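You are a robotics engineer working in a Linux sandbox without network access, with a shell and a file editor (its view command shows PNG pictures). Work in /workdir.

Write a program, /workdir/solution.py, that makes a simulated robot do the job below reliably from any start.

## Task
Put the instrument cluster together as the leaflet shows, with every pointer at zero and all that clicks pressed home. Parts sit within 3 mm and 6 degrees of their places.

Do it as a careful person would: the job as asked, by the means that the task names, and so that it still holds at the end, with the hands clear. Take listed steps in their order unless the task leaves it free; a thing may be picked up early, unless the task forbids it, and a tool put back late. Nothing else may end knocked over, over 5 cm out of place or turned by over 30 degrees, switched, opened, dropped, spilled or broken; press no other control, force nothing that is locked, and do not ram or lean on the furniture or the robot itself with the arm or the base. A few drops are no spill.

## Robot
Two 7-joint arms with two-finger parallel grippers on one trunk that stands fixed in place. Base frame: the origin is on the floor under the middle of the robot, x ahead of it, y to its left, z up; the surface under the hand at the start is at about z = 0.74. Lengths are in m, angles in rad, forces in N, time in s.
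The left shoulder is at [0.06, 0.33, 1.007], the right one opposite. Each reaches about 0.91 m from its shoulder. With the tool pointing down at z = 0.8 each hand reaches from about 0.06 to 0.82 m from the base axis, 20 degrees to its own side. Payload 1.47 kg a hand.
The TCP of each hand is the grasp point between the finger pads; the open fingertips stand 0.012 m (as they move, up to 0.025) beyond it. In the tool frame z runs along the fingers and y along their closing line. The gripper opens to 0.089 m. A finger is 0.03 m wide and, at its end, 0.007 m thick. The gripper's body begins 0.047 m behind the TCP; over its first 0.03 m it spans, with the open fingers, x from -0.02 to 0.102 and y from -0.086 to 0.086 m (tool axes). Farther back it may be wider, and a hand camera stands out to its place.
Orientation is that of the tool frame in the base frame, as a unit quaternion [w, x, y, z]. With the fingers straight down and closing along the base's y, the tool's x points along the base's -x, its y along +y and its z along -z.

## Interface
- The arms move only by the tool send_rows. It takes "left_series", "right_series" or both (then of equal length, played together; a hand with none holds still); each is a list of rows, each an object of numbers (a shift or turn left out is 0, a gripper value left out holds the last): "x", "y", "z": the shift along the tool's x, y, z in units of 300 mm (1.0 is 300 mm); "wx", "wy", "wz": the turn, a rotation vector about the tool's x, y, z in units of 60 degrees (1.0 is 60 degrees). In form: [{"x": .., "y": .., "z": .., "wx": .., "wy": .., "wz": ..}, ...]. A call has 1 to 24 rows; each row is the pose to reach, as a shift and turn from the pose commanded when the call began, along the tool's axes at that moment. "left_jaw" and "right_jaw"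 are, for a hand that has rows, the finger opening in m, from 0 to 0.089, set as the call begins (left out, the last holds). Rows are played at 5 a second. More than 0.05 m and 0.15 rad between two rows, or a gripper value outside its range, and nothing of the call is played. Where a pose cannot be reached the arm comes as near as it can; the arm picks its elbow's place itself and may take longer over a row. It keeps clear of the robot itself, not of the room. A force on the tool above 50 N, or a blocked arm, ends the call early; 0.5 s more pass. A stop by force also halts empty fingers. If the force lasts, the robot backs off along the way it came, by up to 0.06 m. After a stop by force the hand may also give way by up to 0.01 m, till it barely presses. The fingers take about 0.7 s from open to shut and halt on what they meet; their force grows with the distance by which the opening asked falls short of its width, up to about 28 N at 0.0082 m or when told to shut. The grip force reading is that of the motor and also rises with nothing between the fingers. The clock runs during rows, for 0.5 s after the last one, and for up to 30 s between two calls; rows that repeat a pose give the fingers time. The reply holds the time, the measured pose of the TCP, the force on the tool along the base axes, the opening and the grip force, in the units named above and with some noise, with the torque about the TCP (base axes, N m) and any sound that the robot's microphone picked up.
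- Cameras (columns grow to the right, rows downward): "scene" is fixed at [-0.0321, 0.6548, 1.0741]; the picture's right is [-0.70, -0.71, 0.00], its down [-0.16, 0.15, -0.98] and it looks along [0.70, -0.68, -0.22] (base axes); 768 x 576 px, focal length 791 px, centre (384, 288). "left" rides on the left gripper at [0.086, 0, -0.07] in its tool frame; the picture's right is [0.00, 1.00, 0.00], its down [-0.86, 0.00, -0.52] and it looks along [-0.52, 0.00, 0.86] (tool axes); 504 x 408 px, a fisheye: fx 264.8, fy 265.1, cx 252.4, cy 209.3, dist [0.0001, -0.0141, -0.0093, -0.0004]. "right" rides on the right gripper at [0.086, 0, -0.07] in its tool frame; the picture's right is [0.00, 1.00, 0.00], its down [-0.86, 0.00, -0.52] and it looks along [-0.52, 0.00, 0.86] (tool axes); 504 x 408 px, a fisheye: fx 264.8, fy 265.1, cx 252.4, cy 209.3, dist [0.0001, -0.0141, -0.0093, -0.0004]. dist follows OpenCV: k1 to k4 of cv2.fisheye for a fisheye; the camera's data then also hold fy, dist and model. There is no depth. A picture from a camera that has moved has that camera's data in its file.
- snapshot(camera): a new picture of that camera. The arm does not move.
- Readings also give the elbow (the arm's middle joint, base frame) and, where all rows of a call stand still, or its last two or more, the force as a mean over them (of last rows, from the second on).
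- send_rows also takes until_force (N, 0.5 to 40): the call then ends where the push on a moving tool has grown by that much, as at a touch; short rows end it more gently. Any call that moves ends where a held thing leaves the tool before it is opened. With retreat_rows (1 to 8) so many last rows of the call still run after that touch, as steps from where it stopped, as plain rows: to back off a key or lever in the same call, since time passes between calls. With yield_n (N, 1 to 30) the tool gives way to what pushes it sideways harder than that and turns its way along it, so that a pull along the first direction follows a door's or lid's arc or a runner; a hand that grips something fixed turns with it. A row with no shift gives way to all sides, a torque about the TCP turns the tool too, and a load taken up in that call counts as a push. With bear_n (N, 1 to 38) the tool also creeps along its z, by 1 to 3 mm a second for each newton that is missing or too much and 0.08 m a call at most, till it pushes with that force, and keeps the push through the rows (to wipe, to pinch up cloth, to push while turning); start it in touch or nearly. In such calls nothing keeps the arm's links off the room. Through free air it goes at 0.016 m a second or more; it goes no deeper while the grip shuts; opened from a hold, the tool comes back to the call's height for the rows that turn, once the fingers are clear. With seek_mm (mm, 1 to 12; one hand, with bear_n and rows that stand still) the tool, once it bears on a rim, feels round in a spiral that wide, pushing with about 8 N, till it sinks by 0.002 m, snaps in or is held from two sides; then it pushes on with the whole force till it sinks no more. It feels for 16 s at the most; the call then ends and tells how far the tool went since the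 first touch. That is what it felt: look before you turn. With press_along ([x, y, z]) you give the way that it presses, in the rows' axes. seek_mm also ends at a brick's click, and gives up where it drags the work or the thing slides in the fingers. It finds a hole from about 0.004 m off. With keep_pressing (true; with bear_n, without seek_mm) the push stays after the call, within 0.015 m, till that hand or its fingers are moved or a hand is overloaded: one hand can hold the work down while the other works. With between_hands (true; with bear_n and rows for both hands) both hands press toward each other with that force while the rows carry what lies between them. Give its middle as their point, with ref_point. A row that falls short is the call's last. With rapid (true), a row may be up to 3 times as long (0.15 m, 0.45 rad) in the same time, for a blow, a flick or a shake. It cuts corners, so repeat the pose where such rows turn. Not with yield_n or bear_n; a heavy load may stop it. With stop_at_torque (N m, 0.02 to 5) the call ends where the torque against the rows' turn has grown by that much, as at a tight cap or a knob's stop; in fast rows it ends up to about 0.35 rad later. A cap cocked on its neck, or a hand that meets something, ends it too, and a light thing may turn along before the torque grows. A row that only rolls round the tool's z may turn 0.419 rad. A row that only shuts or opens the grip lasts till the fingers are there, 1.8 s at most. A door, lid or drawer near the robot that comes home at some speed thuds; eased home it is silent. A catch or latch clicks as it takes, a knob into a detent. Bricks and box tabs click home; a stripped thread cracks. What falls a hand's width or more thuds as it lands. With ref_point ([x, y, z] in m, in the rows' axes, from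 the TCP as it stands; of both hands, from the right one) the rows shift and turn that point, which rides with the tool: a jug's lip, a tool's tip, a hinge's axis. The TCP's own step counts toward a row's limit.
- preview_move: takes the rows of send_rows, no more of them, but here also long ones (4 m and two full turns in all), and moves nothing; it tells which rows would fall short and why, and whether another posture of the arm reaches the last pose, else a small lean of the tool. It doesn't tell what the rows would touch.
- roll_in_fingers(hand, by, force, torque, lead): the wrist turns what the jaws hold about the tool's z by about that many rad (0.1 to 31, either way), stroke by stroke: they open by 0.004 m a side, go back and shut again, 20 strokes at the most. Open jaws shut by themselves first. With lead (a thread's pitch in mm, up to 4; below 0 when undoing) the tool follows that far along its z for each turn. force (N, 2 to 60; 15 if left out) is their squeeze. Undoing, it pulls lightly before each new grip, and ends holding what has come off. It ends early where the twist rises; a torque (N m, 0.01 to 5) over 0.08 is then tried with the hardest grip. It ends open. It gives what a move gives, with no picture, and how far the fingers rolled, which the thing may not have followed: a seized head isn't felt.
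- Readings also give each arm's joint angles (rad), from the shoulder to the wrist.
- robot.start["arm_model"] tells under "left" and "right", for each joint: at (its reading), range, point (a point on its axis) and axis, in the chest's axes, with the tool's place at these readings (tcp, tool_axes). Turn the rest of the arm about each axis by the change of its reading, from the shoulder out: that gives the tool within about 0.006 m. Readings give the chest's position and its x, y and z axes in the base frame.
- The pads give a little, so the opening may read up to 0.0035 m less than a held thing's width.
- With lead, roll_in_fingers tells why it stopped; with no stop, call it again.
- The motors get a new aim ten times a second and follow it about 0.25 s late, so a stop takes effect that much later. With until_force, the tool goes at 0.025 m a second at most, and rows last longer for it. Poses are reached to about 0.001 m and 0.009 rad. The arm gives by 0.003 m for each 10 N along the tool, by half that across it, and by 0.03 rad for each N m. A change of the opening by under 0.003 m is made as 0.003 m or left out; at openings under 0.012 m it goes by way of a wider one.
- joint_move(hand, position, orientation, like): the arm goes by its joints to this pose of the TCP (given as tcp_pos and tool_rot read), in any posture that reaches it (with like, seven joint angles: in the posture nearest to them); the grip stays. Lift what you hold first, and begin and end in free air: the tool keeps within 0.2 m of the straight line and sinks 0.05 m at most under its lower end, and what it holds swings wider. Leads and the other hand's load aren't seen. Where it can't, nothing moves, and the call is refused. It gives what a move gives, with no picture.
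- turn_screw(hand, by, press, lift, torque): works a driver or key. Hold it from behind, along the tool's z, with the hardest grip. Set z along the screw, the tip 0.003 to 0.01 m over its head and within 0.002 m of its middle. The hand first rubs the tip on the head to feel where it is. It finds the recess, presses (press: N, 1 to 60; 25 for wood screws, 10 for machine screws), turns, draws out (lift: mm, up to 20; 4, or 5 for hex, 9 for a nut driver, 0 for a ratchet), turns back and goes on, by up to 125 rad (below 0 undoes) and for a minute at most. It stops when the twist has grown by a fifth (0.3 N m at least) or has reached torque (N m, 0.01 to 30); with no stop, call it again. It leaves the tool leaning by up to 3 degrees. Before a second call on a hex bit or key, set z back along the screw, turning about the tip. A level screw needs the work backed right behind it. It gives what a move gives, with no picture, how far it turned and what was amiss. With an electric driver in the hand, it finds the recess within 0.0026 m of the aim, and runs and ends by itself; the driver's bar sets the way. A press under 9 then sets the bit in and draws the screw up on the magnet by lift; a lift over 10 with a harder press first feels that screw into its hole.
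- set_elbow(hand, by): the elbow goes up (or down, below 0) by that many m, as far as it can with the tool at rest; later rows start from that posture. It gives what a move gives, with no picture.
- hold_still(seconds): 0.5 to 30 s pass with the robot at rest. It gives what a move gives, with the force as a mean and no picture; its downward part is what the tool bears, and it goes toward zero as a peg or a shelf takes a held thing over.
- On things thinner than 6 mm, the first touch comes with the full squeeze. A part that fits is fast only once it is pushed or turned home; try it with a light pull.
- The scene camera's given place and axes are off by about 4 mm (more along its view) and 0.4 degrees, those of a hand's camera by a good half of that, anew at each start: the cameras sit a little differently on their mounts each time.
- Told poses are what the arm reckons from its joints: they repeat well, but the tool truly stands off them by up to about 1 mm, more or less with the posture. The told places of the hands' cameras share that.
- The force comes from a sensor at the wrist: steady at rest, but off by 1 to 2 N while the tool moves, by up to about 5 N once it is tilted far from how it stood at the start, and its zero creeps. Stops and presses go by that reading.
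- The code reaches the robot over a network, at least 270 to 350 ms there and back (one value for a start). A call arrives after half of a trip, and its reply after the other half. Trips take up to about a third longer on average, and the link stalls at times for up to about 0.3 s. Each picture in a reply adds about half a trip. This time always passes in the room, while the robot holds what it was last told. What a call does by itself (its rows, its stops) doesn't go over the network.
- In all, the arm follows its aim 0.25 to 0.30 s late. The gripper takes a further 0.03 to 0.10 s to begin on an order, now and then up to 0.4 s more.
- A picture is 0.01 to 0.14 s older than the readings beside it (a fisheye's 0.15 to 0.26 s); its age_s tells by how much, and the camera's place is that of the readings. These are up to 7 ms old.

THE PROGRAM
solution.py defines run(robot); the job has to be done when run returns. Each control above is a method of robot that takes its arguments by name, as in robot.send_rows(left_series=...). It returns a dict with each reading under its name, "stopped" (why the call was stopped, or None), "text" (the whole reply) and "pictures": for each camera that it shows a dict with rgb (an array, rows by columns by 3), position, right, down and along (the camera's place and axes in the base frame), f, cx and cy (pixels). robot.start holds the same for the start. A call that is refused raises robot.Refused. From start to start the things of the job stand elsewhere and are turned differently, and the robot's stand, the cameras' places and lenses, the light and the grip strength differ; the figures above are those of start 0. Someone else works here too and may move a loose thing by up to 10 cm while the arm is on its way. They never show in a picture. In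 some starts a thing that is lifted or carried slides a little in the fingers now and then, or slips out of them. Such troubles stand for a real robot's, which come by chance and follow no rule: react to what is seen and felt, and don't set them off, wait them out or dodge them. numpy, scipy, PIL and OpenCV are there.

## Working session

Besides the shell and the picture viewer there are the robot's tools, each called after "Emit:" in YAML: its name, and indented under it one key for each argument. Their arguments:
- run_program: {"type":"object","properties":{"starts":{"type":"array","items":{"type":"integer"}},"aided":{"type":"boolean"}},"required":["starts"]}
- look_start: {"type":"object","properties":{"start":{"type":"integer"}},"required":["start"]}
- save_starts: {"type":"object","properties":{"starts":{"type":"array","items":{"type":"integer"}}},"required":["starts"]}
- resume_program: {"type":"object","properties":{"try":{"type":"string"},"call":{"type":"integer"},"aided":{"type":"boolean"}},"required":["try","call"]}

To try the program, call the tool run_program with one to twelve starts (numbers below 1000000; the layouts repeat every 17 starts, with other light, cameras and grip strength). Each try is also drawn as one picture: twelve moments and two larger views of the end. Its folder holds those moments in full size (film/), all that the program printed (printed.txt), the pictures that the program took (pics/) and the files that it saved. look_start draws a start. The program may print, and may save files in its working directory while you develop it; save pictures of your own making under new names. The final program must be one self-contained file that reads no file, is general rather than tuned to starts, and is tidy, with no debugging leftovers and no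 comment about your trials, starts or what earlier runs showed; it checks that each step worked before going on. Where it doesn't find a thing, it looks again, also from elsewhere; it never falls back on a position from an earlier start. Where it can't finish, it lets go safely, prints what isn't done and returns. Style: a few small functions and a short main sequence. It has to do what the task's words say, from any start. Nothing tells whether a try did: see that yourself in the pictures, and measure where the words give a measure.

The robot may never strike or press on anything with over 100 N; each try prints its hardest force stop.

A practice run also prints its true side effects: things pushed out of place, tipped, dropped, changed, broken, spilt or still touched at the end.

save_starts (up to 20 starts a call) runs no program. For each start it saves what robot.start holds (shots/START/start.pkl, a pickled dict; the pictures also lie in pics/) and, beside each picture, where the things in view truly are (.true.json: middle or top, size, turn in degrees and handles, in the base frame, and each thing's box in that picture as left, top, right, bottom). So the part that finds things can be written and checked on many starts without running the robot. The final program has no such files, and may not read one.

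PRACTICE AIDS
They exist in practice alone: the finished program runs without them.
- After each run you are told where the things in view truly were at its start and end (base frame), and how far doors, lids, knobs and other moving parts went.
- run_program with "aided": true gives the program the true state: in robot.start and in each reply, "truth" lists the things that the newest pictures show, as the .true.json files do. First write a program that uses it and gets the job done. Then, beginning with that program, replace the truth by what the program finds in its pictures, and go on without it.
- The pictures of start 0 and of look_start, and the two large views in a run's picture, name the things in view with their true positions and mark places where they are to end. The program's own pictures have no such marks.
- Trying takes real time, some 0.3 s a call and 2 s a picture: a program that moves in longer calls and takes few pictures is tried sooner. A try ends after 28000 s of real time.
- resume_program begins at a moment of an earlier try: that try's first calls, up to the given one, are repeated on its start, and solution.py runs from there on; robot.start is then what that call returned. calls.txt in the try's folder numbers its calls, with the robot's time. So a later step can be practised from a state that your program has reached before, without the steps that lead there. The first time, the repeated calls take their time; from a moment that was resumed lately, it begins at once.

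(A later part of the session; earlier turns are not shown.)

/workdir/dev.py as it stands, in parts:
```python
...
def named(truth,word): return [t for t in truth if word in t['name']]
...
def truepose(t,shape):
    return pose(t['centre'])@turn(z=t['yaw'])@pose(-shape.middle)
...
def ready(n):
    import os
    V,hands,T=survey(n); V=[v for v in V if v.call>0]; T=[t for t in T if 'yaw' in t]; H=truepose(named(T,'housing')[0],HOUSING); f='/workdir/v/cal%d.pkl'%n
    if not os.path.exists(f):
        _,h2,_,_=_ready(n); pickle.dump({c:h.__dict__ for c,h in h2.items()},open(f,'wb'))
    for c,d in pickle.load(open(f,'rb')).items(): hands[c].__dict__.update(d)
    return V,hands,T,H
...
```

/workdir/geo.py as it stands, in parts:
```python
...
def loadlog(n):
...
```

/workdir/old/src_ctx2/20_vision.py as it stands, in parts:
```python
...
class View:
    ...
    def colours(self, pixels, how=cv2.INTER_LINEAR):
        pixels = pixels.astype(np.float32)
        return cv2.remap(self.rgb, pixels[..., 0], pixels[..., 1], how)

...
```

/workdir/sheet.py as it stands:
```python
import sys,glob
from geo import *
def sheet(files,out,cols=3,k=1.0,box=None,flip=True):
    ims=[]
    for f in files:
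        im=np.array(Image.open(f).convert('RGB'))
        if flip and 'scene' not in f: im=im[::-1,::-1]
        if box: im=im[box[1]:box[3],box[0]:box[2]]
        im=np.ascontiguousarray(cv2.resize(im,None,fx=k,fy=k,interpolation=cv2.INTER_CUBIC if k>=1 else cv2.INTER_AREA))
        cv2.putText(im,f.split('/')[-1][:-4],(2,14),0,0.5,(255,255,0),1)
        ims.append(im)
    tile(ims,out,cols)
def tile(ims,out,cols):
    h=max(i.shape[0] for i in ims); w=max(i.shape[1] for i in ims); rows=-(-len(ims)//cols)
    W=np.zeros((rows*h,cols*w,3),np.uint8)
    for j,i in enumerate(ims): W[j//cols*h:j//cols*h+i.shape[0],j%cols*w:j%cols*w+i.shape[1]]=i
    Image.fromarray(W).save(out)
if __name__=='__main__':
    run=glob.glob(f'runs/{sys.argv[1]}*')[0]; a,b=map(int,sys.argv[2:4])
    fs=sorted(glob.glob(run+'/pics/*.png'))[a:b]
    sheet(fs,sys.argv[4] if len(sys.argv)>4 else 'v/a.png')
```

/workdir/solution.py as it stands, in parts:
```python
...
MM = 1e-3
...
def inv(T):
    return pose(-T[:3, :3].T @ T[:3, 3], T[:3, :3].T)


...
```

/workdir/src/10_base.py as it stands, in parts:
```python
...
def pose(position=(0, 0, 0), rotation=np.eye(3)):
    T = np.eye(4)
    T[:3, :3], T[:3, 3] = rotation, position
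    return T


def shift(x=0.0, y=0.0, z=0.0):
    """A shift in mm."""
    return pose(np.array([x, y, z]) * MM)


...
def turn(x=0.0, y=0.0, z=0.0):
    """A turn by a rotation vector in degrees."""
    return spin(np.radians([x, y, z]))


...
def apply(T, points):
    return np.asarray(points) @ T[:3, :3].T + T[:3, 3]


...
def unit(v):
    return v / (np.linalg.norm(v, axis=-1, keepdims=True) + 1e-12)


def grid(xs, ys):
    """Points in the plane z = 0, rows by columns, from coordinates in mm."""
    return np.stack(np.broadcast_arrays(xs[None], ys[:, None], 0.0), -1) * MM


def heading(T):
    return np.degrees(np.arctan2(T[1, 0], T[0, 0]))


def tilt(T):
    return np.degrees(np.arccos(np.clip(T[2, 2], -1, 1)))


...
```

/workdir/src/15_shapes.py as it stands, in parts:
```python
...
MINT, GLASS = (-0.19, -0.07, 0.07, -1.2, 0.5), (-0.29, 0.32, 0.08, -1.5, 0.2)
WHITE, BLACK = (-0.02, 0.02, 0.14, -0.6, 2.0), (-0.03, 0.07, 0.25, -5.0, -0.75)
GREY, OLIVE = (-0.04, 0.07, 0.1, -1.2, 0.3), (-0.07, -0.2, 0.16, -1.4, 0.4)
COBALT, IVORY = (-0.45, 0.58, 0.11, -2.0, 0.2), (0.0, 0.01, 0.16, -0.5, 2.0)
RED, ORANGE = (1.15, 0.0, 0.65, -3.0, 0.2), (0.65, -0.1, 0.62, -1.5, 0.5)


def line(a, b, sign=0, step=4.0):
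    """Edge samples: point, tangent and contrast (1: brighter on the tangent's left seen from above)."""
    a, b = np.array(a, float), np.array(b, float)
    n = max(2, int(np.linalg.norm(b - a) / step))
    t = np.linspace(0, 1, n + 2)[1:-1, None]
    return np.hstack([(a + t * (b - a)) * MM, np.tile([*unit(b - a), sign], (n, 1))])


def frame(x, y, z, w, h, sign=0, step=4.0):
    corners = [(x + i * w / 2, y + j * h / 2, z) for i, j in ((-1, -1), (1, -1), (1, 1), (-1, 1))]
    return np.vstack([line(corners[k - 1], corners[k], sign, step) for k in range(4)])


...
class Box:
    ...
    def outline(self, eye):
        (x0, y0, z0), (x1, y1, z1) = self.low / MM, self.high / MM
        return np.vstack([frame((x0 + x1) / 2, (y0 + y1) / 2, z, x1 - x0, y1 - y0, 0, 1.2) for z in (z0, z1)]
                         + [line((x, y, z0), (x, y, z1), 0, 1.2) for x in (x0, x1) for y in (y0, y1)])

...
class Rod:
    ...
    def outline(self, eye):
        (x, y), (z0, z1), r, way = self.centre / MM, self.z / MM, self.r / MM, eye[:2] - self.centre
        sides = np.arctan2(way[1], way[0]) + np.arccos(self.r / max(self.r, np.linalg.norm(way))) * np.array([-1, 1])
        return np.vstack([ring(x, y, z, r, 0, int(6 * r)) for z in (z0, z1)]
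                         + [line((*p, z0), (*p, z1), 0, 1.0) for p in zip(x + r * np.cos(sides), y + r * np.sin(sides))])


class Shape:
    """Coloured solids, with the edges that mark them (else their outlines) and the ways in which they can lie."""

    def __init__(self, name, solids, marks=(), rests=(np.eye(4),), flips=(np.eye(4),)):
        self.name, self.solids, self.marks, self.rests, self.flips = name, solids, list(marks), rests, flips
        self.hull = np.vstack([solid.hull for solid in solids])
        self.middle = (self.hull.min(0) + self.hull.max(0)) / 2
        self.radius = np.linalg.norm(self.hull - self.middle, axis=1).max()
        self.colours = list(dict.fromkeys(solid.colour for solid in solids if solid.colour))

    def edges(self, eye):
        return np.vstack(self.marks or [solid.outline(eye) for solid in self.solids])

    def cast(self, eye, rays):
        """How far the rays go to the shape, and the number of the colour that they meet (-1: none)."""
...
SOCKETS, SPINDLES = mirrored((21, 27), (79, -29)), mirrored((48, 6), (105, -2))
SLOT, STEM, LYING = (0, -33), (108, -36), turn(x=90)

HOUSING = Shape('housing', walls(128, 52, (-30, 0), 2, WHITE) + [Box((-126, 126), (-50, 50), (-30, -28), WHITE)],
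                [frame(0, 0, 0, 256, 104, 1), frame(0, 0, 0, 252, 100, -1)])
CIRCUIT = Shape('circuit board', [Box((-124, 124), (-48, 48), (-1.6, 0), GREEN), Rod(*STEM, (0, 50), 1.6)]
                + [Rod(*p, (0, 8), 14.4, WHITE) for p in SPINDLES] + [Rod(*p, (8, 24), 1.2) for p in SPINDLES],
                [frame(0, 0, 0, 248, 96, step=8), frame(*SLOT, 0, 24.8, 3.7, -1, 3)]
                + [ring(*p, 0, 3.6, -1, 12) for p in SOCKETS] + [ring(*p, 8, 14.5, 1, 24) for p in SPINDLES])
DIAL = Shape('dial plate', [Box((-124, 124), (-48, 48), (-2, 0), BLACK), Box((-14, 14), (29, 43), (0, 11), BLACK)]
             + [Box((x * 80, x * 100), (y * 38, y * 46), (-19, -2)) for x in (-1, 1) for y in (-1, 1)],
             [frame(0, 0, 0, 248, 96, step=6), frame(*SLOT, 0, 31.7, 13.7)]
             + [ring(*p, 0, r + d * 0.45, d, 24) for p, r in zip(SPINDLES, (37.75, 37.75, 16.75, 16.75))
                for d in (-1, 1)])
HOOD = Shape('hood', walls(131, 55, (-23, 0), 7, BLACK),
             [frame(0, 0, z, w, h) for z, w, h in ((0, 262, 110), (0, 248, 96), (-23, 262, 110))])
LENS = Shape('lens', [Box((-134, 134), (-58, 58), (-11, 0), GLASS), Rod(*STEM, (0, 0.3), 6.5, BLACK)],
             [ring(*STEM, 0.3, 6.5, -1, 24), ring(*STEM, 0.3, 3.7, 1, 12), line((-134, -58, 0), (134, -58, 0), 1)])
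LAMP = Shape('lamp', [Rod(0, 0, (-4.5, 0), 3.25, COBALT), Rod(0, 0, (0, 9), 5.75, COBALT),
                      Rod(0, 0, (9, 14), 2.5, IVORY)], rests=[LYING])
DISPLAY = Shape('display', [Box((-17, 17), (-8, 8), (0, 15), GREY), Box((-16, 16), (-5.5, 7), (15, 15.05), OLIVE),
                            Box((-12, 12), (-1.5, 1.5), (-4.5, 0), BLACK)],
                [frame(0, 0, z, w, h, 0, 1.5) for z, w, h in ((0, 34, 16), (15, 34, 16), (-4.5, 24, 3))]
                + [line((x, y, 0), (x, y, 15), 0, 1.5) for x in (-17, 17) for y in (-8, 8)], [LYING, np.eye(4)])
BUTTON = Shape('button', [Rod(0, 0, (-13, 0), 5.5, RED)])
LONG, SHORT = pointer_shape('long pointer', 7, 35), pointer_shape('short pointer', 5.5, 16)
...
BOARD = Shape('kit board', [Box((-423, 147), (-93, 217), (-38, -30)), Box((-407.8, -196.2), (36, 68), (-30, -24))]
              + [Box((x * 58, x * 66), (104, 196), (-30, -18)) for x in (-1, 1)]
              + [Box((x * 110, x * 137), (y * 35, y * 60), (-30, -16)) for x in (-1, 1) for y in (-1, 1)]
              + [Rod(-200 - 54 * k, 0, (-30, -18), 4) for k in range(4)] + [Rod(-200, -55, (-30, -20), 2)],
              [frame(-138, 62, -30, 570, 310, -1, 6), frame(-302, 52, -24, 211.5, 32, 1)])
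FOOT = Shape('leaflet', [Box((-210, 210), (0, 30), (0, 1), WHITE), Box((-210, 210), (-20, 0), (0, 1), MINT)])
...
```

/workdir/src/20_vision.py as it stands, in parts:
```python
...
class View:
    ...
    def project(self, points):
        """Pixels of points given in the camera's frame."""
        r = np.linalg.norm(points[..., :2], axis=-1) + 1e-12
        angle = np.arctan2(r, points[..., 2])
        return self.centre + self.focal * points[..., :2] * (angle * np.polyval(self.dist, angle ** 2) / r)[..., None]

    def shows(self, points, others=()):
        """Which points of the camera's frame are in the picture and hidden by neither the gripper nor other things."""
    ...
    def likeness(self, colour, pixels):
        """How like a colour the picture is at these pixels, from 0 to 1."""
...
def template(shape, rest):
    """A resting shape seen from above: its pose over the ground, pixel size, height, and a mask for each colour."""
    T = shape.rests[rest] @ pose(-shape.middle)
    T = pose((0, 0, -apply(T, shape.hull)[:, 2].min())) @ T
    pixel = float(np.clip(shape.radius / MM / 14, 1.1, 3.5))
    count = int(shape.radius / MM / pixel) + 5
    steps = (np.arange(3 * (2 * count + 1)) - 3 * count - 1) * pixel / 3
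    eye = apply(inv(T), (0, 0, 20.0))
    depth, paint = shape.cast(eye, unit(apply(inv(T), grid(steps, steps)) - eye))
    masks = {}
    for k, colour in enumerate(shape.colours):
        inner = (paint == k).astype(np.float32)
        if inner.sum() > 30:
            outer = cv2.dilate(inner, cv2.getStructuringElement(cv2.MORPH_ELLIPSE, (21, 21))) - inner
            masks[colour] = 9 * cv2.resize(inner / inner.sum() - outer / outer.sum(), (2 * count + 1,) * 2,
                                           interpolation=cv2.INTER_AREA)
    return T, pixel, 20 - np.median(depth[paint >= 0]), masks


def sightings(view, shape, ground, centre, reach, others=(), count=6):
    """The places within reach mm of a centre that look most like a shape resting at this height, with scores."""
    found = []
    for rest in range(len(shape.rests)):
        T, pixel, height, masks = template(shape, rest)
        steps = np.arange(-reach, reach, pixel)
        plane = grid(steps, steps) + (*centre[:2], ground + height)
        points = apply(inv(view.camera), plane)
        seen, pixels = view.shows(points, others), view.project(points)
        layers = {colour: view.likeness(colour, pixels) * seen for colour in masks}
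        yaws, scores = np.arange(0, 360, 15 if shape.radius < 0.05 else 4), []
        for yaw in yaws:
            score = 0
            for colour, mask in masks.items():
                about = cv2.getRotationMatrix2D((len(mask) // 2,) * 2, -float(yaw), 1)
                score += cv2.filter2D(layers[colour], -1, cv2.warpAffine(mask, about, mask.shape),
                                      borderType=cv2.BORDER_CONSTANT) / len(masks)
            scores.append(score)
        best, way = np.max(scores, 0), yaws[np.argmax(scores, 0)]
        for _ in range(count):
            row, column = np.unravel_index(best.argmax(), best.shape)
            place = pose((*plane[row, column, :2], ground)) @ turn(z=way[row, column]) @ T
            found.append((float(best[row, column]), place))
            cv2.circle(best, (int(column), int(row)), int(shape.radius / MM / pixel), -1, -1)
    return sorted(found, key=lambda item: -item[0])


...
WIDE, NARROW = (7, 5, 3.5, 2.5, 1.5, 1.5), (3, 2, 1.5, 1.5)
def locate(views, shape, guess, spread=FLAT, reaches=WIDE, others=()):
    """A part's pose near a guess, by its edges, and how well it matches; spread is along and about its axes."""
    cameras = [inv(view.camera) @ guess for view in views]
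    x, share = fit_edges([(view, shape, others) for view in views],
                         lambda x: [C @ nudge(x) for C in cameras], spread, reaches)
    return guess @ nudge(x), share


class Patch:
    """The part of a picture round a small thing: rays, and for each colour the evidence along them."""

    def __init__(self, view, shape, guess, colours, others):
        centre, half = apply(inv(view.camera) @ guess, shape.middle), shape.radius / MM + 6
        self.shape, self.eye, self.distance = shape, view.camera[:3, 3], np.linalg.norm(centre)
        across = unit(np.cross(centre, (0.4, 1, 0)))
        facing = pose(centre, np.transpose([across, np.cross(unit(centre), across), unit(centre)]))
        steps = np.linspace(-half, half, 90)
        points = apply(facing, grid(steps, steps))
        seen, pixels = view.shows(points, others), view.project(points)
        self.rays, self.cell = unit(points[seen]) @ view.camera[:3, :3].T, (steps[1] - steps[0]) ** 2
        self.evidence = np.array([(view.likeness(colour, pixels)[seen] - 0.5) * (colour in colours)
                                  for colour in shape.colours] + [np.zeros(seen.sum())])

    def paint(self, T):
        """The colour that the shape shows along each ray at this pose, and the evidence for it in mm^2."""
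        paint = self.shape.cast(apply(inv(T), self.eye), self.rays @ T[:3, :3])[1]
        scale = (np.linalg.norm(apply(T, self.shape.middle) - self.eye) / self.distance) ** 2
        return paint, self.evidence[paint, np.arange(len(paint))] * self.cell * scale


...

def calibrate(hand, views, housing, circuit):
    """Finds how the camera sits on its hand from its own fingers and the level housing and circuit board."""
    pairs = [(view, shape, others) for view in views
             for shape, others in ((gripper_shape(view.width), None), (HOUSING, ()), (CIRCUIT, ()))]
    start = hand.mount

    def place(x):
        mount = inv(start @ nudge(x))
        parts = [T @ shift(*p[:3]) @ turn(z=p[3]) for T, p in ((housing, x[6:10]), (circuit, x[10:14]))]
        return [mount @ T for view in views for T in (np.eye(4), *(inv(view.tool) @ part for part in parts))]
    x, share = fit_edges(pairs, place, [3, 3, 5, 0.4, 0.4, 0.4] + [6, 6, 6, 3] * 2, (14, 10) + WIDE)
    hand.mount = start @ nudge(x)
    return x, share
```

View /workdir/v/a.png

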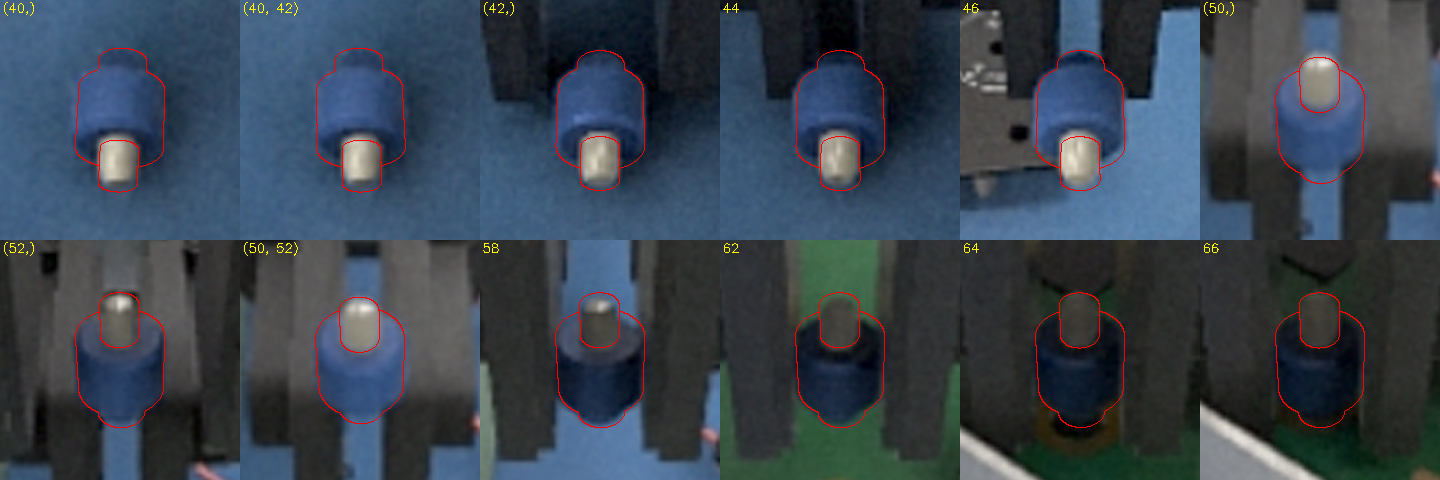

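```bash
cd /workdir && python3 - <<'EOF'
s=open('src/15_shapes.py').read()
s=s.replace('''rests=(np.eye(4),), flips=(np.eye(4),)):
        self.name, self.solids, self.marks, self.rests, self.flips = name, solids, list(marks), rests, flips
''','''keys=None, rests=(UPRIGHT,), flips=()):
        self.name, self.solids, self.marks, self.rests = name, solids, list(marks), rests
''')
s=s.replace('''solid.colour for solid in solids if solid.colour))
''','''solid.colour for solid in solids if solid.colour))
        self.keys = keys or self.colours
        self.flips = [UPRIGHT] + [flips[0] @ turn(*axis) @ inv(flips[0]) for axis in flips[1:]]
''')
s=s.replace("RED, ORANGE = (1.15, 0.0, 0.65, -3.0, 0.2), (0.65, -0.1, 0.62, -1.5, 0.5)\n","RED, ORANGE = (1.15, 0.0, 0.65, -3.0, 0.2), (0.65, -0.1, 0.62, -1.5, 0.5)\nAMBER = (0.3, -0.75, 0.45, -2.0, 0.5)\nUPRIGHT, LYING = np.eye(4), turn(x=90)\n")
s=s.replace("SLOT, STEM, LYING = (0, -33), (108, -36), turn(x=90)","SLOT, STEM, HALF_TURN = (0, -33), (108, -36), (UPRIGHT, (0, 0, 180))")
a=s.index('DISPLAY = '); b=s.index('BUTTON = ')
s=s[:a]+'''DISPLAY = Shape('display', [Box((-17, 17), (-8, 8), (0, 15), GREY), Box((-17, 17), (-7.9, 7.9), (15, 15.05), OLIVE),
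                            Box((-16, 16), (-7.4, -5.6), (15, 15.1), AMBER), Box((-12, 12), (-1.5, 1.5), (-4.5, 0), BLACK)],
                [Box((-17, 17), (-8, 8), (0, 15)).outline(None), frame(0, 0, -4.5, 24, 3, 0, 1.2)], [GREY, OLIVE],
                (LYING, UPRIGHT), (shift(z=7.5), (0, 0, 180), (0, 180, 0), (180, 0, 0)))
'''+s[b:]
s=s.replace("rests=[LYING])","rests=(LYING, UPRIGHT))")
s=s.replace("line((-134, -58, 0), (134, -58, 0), 1)])","frame(0, 0, 0, 268, 116, 1, 8)],\n             [GLASS], flips=HALF_TURN)")
s=s.replace("                for d in (-1, 1)])\nHOOD","                for d in (-1, 1)], flips=HALF_TURN)\nHOOD")
s=s.replace("for p in SPINDLES])\nDIAL","for p in SPINDLES],\n                flips=HALF_TURN)\nDIAL")
open('src/15_shapes.py','w').write(s)

s=open('src/20_vision.py').read()
s=s.replace('''    for k, colour in enumerate(shape.colours):
        inner = (paint == k).astype(np.float32)
''','''    for colour in shape.keys:
        inner = (paint == shape.colours.index(colour)).astype(np.float32)
''')
s=s.replace('''            score = 0
''','''            score = 1
''').replace('''                score += cv2.filter2D(layers[colour], -1, cv2.warpAffine(mask, about, mask.shape),
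                                      borderType=cv2.BORDER_CONSTANT) / len(masks)
''','''                score *= cv2.filter2D(layers[colour], -1, cv2.warpAffine(mask, about, mask.shape),
                                      borderType=cv2.BORDER_CONSTANT).clip(0) ** (1 / len(masks))
''')
a=s.index('class Patch'); b=s.index('def calibrate')
s=s[:a]+'''def resemblance(views, shape, T, others=()):
    """How well the pictures show each colour of a shape where it belongs, from 0 to 1."""
    steps, found = np.linspace(-1, 1, 80) * shape.radius / MM, [[] for _ in shape.colours]
    for view in views:
        C = inv(view.camera) @ T
        centre = apply(C, shape.middle)
        across = unit(np.cross(centre, (0.4, 1, 0)))
        rays = unit(apply(pose(centre, np.transpose([across, np.cross(unit(centre), across), unit(centre)])),
                          grid(steps, steps)))
        depth, paint = shape.cast(inv(C)[:3, 3], rays @ C[:3, :3])
        points = rays * np.minimum(depth, 1.0)[..., None]
        seen, pixels = view.shows(points, others), view.project(points)
        for k, colour in enumerate(shape.colours):
            found[k] += view.likeness(colour, pixels)[seen & (paint == k)].tolist()
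    return np.mean([(sum(values) + 3) / (len(values) + 10) for values in found])


def settle(views, shape, guess, others=()):
    """The pose of a resting part near a rough guess, turned the way that matches best, and how well it does."""
    big = shape.radius > 0.05
    loose = np.array([6, 6, 4, 2, 2, 4] if big else [3, 3, 4, 3, 3, 10])
    spread = (np.abs(guess[:3, :3].T) @ loose.reshape(2, 3).T).T.ravel()
    fits = [locate(views, shape, guess @ flip, spread, (10,) * big + WIDE, others) for flip in shape.flips
            if (guess @ flip)[2, 2] > -0.5]
    return max(((T, 0.5 * share + 0.5 * resemblance(views, shape, T, others)) for T, share in fits),
               key=lambda fit: fit[1])


'''+s[b:]
open('src/20_vision.py','w').write(s)
EOF
cat > t12.py <<'EOF'
from dev import *
import time
kinds={'lamp':(LAMP,'left'),'display':(DISPLAY,'left'),'button':(BUTTON,'left'),'long':(LONG,'left'),'short':(SHORT,'left'),'dial pl':(DIAL,'left'),'hood':(HOOD,'right'),'lens':(LENS,'right'),'housing':(HOUSING,'left'),'circuit':(CIRCUIT,'left'),'leaflet':(FOOT,'left')}
def sharpest(V,P,others,k=2):
    def cost(v):
        c=apply(inv(v.camera),P[None]); return np.linalg.norm(c)/max(unit(c)[0,2],.1)+(0 if v.shows(c,others)[0] else 9)
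    return sorted(V,key=cost)[:k]
for word in sys.argv[1].split(','):
  shape,side=kinds[word]; print(word)
  for n in (map(int,sys.argv[2].split(',')) if len(sys.argv)>2 else range(17)):
    V,hands,T,H=ready(n); L=[v for v in V if v.side==side and v.call<=(18 if side=='left' else 5)]; big=shape.radius>.05
    others=[] if big else [(HOUSING,H),(BOARD,H),(CIRCUIT,H@shift(0,150,-16.4)),(DIAL,truepose(named(T,'dial pl')[0],DIAL))]
    ground={'circuit':.760,'lens':.757,'long':.754,'short':.754}.get(word,.748)
    t0=time.time(); S=[]
    for v in L:
        c=v.camera; S+=[(s,P,v.call) for s,P in sightings(v,shape,ground,c[:3,3]+c[:3,2]*.2*[1,1,0],400 if big else 260,others)]
    S.sort(key=lambda a:-a[0]); K=[]
    for s,P,c in S:
        m=apply(P,shape.middle)
        if all(np.linalg.norm((m-apply(Q,shape.middle))[:2])>max(.016,shape.radius*.6) for _,Q,_ in K): K.append((s,P,c))
    tr=named(T,word); out=[]; false=[]; t1=time.time()
    for s,P,c in K[:len(tr)+2]:
        W=sharpest(L,apply(P,shape.middle),others)
        Q,q=settle(W,shape,P,others)
        m=apply(Q,shape.middle); d=[np.linalg.norm((m-t['centre']))*1e3 for t in tr]; t=tr[np.argmin(d)]
        if min(d)<10: out.append('%.2f,%.2f/%.1f'%(s,q,min(d))+('' if word in('lamp','button') else '/%+.0f,%.0f'%((heading(Q)-t['yaw']+180)%360-180,tilt(Q)-t['tilt'])))
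        else: false.append('%.2f,%.2f@%s'%(s,q,(apply(inv(H),m)[:2]*1e3).round().astype(int)))
    print(n,' '.join(out),'| MISSED' if len(out)<len(tr) else '|',' '.join(false[:2]),'%.0fs %.1fs'%(t1-t0,time.time()-t1))
EOF
export OMP_NUM_THREADS=1 OPENBLAS_NUM_THREADS=1; python3 t12.py lamp,lens > v/o1.txt 2>&1 & python3 t12.py display,housing > v/o2.txt 2>&1; wait; cat v/o1.txt v/o2.txt
```

```text
lamp
Traceback (most recent call last):
  File "/workdir/t12.py", line 24, in <module>
    Q,q=settle(W,shape,P,others)
        ~~~~~~^^^^^^^^^^^^^^^^^^
  File "/workdir/src/20_vision.py", line 207, in settle
    fits = [locate(views, shape, guess @ flip, spread, (10,) * big + WIDE, others) for flip in shape.flips
                                                       ~~~~~~^~~~~
TypeError: can't multiply sequence by non-int of type 'numpy.bool'
display
Traceback (most recent call last):
  File "/workdir/t12.py", line 24, in <module>
    Q,q=settle(W,shape,P,others)
        ~~~~~~^^^^^^^^^^^^^^^^^^
  File "/workdir/src/20_vision.py", line 207, in settle
    fits = [locate(views, shape, guess @ flip, spread, (10,) * big + WIDE, others) for flip in shape.flips
                                                       ~~~~~~^~~~~
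TypeError: can't multiply sequence by non-int of type 'numpy.bool'
```

```bash
cd /workdir && sed -i 's/(10,) \* big + WIDE/(10, *WIDE) if big else WIDE/' src/20_vision.py; export OMP_NUM_THREADS=1 OPENBLAS_NUM_THREADS=1; python3 t12.py lamp,lens > v/o1.txt 2>&1 & python3 t12.py display,housing > v/o2.txt 2>&1; wait; cat v/o1.txt v/o2.txt
```

```text
lamp
0 0.60,0.72/1.5 0.56,0.68/1.7 0.55,0.50/9.3 | MISSED 0.57,0.45@[-350  223] 0.20,0.17@[181 -64] 14s 0.5s
1 0.62,0.65/0.8 0.62,0.65/1.4 0.58,0.58/1.9 0.56,0.68/2.1 | 0.19,0.38@[-264   34] 0.18,0.42@[-107  -59] 16s 0.6s
2 0.59,0.67/4.5 0.57,0.59/2.1 0.53,0.62/1.1 | MISSED 0.58,0.51@[-281 -120] 0.20,0.40@[-258   36] 15s 0.5s
3 0.58,0.57/7.9 0.58,0.59/2.8 0.57,0.65/2.1 0.53,0.40/8.2 0.39,0.23/9.4 | 0.18,0.40@[-266   36] 16s 0.4s
4 0.62,0.63/1.6 0.58,0.64/2.1 0.57,0.64/1.2 0.54,0.65/1.9 | 0.16,0.46@[-201   38] 0.15,0.20@[-295  245] 16s 0.6s
5 0.59,0.60/2.4 0.54,0.70/1.6 0.50,0.47/6.0 | MISSED 0.52,0.43@[-212  227] 0.16,0.25@[-252  269] 15s 0.4s
6 0.57,0.60/1.2 0.54,0.56/1.4 0.49,0.62/2.7 0.45,0.51/6.7 | 0.18,0.31@[-413   47] 0.17,0.41@[-204   40] 13s 0.6s
7 0.63,0.67/2.5 0.61,0.64/2.4 0.55,0.52/4.9 0.53,0.66/4.9 | 0.19,0.41@[-257   33] 0.18,0.33@[-194  207] 14s 0.4s
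8 0.60,0.65/1.0 0.57,0.66/2.9 0.57,0.62/2.1 0.54,0.63/2.1 | 0.21,0.32@[258 -50] 0.18,0.41@[-256   36] 13s 0.6s
9 0.56,0.26/9.2 0.55,0.47/8.5 0.54,0.69/3.1 0.53,0.59/2.7 | 0.23,0.20@[-173  226] 0.17,0.36@[259 -53] 15s 0.4s
10 0.59,0.59/0.9 0.53,0.43/9.5 0.51,0.49/5.3 | MISSED 0.55,0.37@[-112  233] 0.43,0.20@[-244  234] 13s 0.3s
11 0.59,0.59/1.5 0.56,0.56/4.1 0.53,0.34/5.1 0.50,0.72/1.9 | 0.19,0.30@[178 -51] 0.17,0.30@[-146   26] 10s 0.3s
12 0.64,0.65/0.3 0.58,0.52/3.7 0.57,0.56/3.4 0.56,0.64/2.2 | 0.17,0.40@[-411   50] 0.17,0.40@[-257   35] 10s 0.3s
13 0.56,0.56/1.9 0.55,0.70/2.0 0.54,0.57/1.4 0.54,0.68/2.2 | 0.19,0.38@[-259   36] 0.15,0.32@[178 -60] 10s 0.4s
14 0.57,0.46/8.8 0.54,0.72/2.5 0.51,0.69/2.5 | MISSED 0.34,0.14@[-210  257] 0.29,0.20@[-96 226] 10s 0.3s
15 0.61,0.70/1.0 0.57,0.64/1.7 0.55,0.67/2.0 0.53,0.53/3.4 | 0.21,0.36@[-249   31] 0.19,0.22@[-93 -73] 10s 0.3s
16 0.58,0.66/1.3 0.56,0.67/2.8 0.54,0.67/2.5 | MISSED 0.56,0.42@[-213  234] 0.21,0.27@[-198  232] 10s 0.3s
lens
0 0.64,0.68/1.7/-0,1 | 0.24,0.13@[494 326] 0.16,0.27@[195 117] 1s 0.2s
1 0.61,0.67/3.6/+0,1 | 0.20,0.22@[496 133] 0.15,0.28@[206 160] 1s 0.2s
2 0.67,0.72/3.0/+0,0 | 0.21,0.25@[472 165] 0.17,0.38@[191 115] 1s 0.2s
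3 0.61,0.67/1.7/-0,1 | 0.27,0.19@[532 350] 0.17,0.29@[493 151] 1s 0.2s
4 0.59,0.70/3.6/+0,0 | 0.19,0.24@[477 160] 0.13,0.32@[161 112] 1s 0.2s
5 0.60,0.66/2.0/-0,1 | 0.26,0.19@[548 351] 0.18,0.24@[479 166] 1s 0.2s
6 0.72,0.53/5.0/+1,3 | 0.30,0.23@[533 349] 0.21,0.21@[451 142] 1s 0.2s
7 0.64,0.70/2.8/+0,1 | 0.26,0.21@[532 350] 0.17,0.27@[184 118] 0s 0.2s
8 0.72,0.69/1.5/+0,1 | 0.29,0.20@[522 351] 0.21,0.33@[204 167] 0s 0.2s
9 0.63,0.69/2.3/+0,1 | 0.19,0.26@[470 142] 0.19,0.19@[510 326] 1s 0.2s
10 0.54,0.51/9.3/+0,5 | 0.12,0.24@[464 167] 0.12,0.30@[186 155] 0s 0.1s
11 0.50,0.46/6.6/+0,3 | 0.18,0.16@[551 320] 0.17,0.17@[464 201] 1s 0.1s
12 0.62,0.59/5.3/+1,3 | 0.29,0.17@[537 352] 0.16,0.20@[472 138] 0s 0.2s
13 0.63,0.67/1.6/-0,0 | 0.20,0.25@[482 139] 0.20,0.19@[527 323] 1s 0.2s
14 0.66,0.70/3.1/+0,1 | 0.21,0.27@[486 160] 0.16,0.27@[213 137] 1s 0.1s
15 0.48,0.63/2.9/-0,1 | 0.16,0.22@[465 232] 0.11,0.31@[408  48] 0s 0.2s
16 0.64,0.69/1.3/+0,1 | 0.29,0.22@[526 356] 0.20,0.30@[491 171] 0s 0.2s
display
0 0.68,0.63/3.6/+180,-6 | 0.71,0.35@[120  55] 0.68,0.29@[-136   11] 6s 1.0s
1 0.82,0.68/1.4/+0,-1 | 0.75,0.34@[255 132] 0.67,0.24@[117  54] 5s 1.0s
2 0.78,0.66/1.5/-0,-0 | 0.74,0.33@[118  55] 0.69,0.30@[-134   -7] 5s 1.2s
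3 0.81,0.59/2.0/-0,-2 | 0.71,0.35@[121  52] 0.68,0.21@[-137   -1] 5s 1.1s
4  | MISSED 0.71,0.14@[-133   63] 0.70,0.32@[115  56] 6s 1.1s
5 0.80,0.68/1.8/-180,-2 | 0.68,0.19@[-139  -37] 0.68,0.29@[-138   17] 6s 1.0s
6 0.84,0.60/2.3/+0,-1 | 0.70,0.38@[122  51] 0.69,0.26@[-135   39] 5s 0.9s
7 0.72,0.71/3.0/+1,-1 | 0.69,0.34@[-100   35] 0.68,0.50@[-328  113] 5s 1.2s
8 0.68,0.61/2.0/+0,2 | 0.71,0.48@[124  51] 0.69,0.32@[-134   19] 6s 1.1s
9 0.72,0.67/2.2/-1,-0 | 0.72,0.42@[114  56] 0.69,0.24@[-134  -11] 6s 1.1s
10  | MISSED 0.72,0.45@[123  51] 0.69,0.27@[-134    7] 5s 1.1s
11  | MISSED 0.75,0.37@[115  58] 0.68,0.26@[-139   14] 5s 1.1s
12 0.83,0.69/2.0/+179,-2 | 0.69,0.33@[118  57] 0.69,0.23@[-136   11] 5s 0.9s
13 0.64,0.72/1.5/+0,-2 | 0.73,0.38@[119  51] 0.62,0.35@[-119   61] 5s 1.1s
14 0.73,0.65/3.1/-1,0 | 0.74,0.37@[256 158] 0.73,0.36@[107  56] 5s 1.2s
15 0.69,0.62/1.8/+0,-1 | 0.70,0.41@[122  56] 0.69,0.34@[-136   -8] 4s 0.8s
16 0.74,0.67/2.3/+1,-2 | 0.71,0.41@[114  51] 0.64,0.34@[-119   60] 5s 0.9s
housing
0  | MISSED 0.56,0.59@[-380 -172] 0.55,0.50@[ 192 -186] 2s 0.2s
1  | MISSED 0.58,0.50@[-382 -171] 0.56,0.44@[-646  -49] 2s 0.2s
2  | MISSED 0.60,0.51@[-381 -171] 0.58,0.44@[-644  -47] 2s 0.1s
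3  | MISSED 0.61,0.53@[-384 -170] 0.60,0.50@[ 178 -170] 3s 0.2s
4  | MISSED 0.59,0.55@[-386 -172] 0.57,0.47@[-645  -50] 2s 0.1s
5  | MISSED 0.57,0.56@[-381 -172] 0.54,0.33@[-650  -49] 2s 0.2s
6  | MISSED 0.56,0.42@[-634  -68] 0.52,0.28@[-387 -157] 2s 0.3s
7  | MISSED 0.62,0.57@[-376 -173] 0.60,0.54@[ 177 -171] 3s 0.2s
8  | MISSED 0.61,0.47@[-639  -45] 0.59,0.49@[-387 -168] 2s 0.2s
9  | MISSED 0.58,0.52@[-385 -171] 0.57,0.46@[-643  -49] 3s 0.2s
10  | MISSED 0.57,0.54@[-382 -171] 0.56,0.44@[-646  -49] 3s 0.2s
11  | MISSED 0.61,0.48@[-381 -169] 0.60,0.47@[-647  -48] 3s 0.2s
12  | MISSED 0.58,0.52@[-378 -171] 0.55,0.43@[-644  -48] 2s 0.2s
13  | MISSED 0.60,0.53@[-384 -171] 0.59,0.55@[-681  -68] 3s 0.2s
14  | MISSED 0.61,0.52@[-386 -171] 0.59,0.46@[-648  -50] 2s 0.2s
15  | MISSED 0.57,0.50@[-647  -53] 0.57,0.52@[-384 -173] 2s 0.2s
16  | MISSED 0.61,0.48@[-385 -171] 0.58,0.44@[-645  -50] 3s 0.2s
```

```bash
cd /workdir && python3 - <<'EOF'
from geo import *
seen=set()
for r in (9,10,14,15):
    for i,name,kw,d in loadlog(r):
        if d.get('heard') or (d.get('stopped') and d['stopped'][:25] not in seen):
            if (r,i) in seen: continue
            if d.get('stopped'): seen.add(d['stopped'][:25])
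            if r in (9,15) or d.get('stopped'): print(r,i,name,repr(d.get('heard')),repr(d.get('stopped'))[:200])
L=loadlog(15); d=[x for x in L if x[3].get('stopped')][-1][3]; print(list(d)); print(d['text'])
EOF
```

```text
9 26 send_rows None "stopped in row 11 (right hand): the force on the tool changed by as much as was asked; the commanded pose now lies on the row's line, as far along as the tool got"
9 65 send_rows None "stopped in row 5 (right hand): the force on the tool changed by as much as was asked; the commanded pose now lies on the row's line, as far along as the tool got"
9 67 send_rows None "stopped in row 4 (right hand): the force on the tool changed by as much as was asked; the commanded pose now lies on the row's line, as far along as the tool got"
9 69 send_rows None "stopped in row 6 (right hand): the force on the tool changed by as much as was asked; the commanded pose now lies on the row's line, as far along as the tool got"
9 71 send_rows None "stopped in row 7 (right hand): the force on the tool changed by as much as was asked; the commanded pose now lies on the row's line, as far along as the tool got"
9 73 send_rows None "stopped in row 8 (right hand): the force on the tool changed by as much as was asked; the commanded pose now lies on the row's line, as far along as the tool got"
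9 77 send_rows 'snap' None
9 88 joint_move 'pop, thud' None
10 58 send_rows None "stopped in row 13 (left hand): the force on the tool changed by as much as was asked; the commanded pose now lies on the row's line, as far along as the tool got"
10 86 send_rows None "stopped in row 4 (left hand): the force on the tool changed by as much as was asked; the commanded pose now lies on the row's line, as far along as the tool got"
10 116 send_rows None "stopped in row 5 (left hand): the force on the tool changed by as much as was asked; the commanded pose now lies on the row's line, as far along as the tool got"
14 221 send_rows None "stopped in row 10 (right hand): the force on the tool changed by as much as was asked; the commanded pose now lies on the row's line, as far along as the tool got"
15 94 send_rows 'snap' None
15 122 send_rows 'snap' None
15 230 send_rows 'snap, snap' None
15 235 send_rows None "stopped in row 12 (right hand): the force on the tool changed by as much as was asked; the commanded pose now lies on the row's line, as far along as the tool got"
15 278 send_rows 'snap' "stopped in row 8 (right hand): the force on the tool changed by as much as was asked; the commanded pose now lies on the row's line, as far along as the tool got"
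['stopped', 'text', 'time_s', 'left_tcp_pos', 'left_tool_rot', 'left_ft_force', 'left_ft_torque', 'left_grip_width', 'left_finger_force', 'left_joint angles', 'left_elbow', 'right_tcp_pos', 'right_tool_rot', 'right_ft_force', 'right_ft_torque', 'right_grip_width', 'right_finger_force', 'right_joint angles', 'right_elbow', "right joints allow a turn about the tool's z of", 'chest position', 'chest axes', 'heard', 'stopped in row 8 (right hand)', 'truth', 'pictures']
time_s: 526.4
left_tcp_pos: [0.4275, 0.1714, 0.9277]
left_tool_rot: [0.097, 0.891, -0.372, 0.242]
left_ft_force: [-0.3, -0.1, -0.3]
left_ft_torque: [-0.01, -0.02, 0.01]
left_grip_width: 0.0192
left_finger_force: 0.1
left_joint angles: [0.037, -0.461, 0.353, 2.737, 0.833, 0.473, -1.082]
left_elbow: [-0.027, 0.315, 1.291]
right_tcp_pos: [0.466, -0.1867, 0.8302]
right_tool_rot: [0.0, 0.174, 0.985, 0.0]
right_ft_force: [-0.1, -0.4, -0.4]
right_ft_torque: [0.03, 0.0, 0.01]
right_grip_width: 0.0112
right_finger_force: 27.9
right_joint angles: [0.365, 0.089, -0.026, 2.37, 0.002, 0.681, -2.454]
right_elbow: [0.1341, -0.303, 1.2939]
right joints allow a turn about the tool's z of: [5.585, -0.524]
chest position: [-0.0, 0.0001, 1.0069]
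chest axes: [[1.0, 0.0, 0.0], [0.0, 1.0, 0.0], [0.0, 0.0, 1.0]]
heard: snap
stopped in row 8 (right hand): the force on the tool changed by as much as was asked; the commanded pose now lies on the row's line, as far along as the tool got
```

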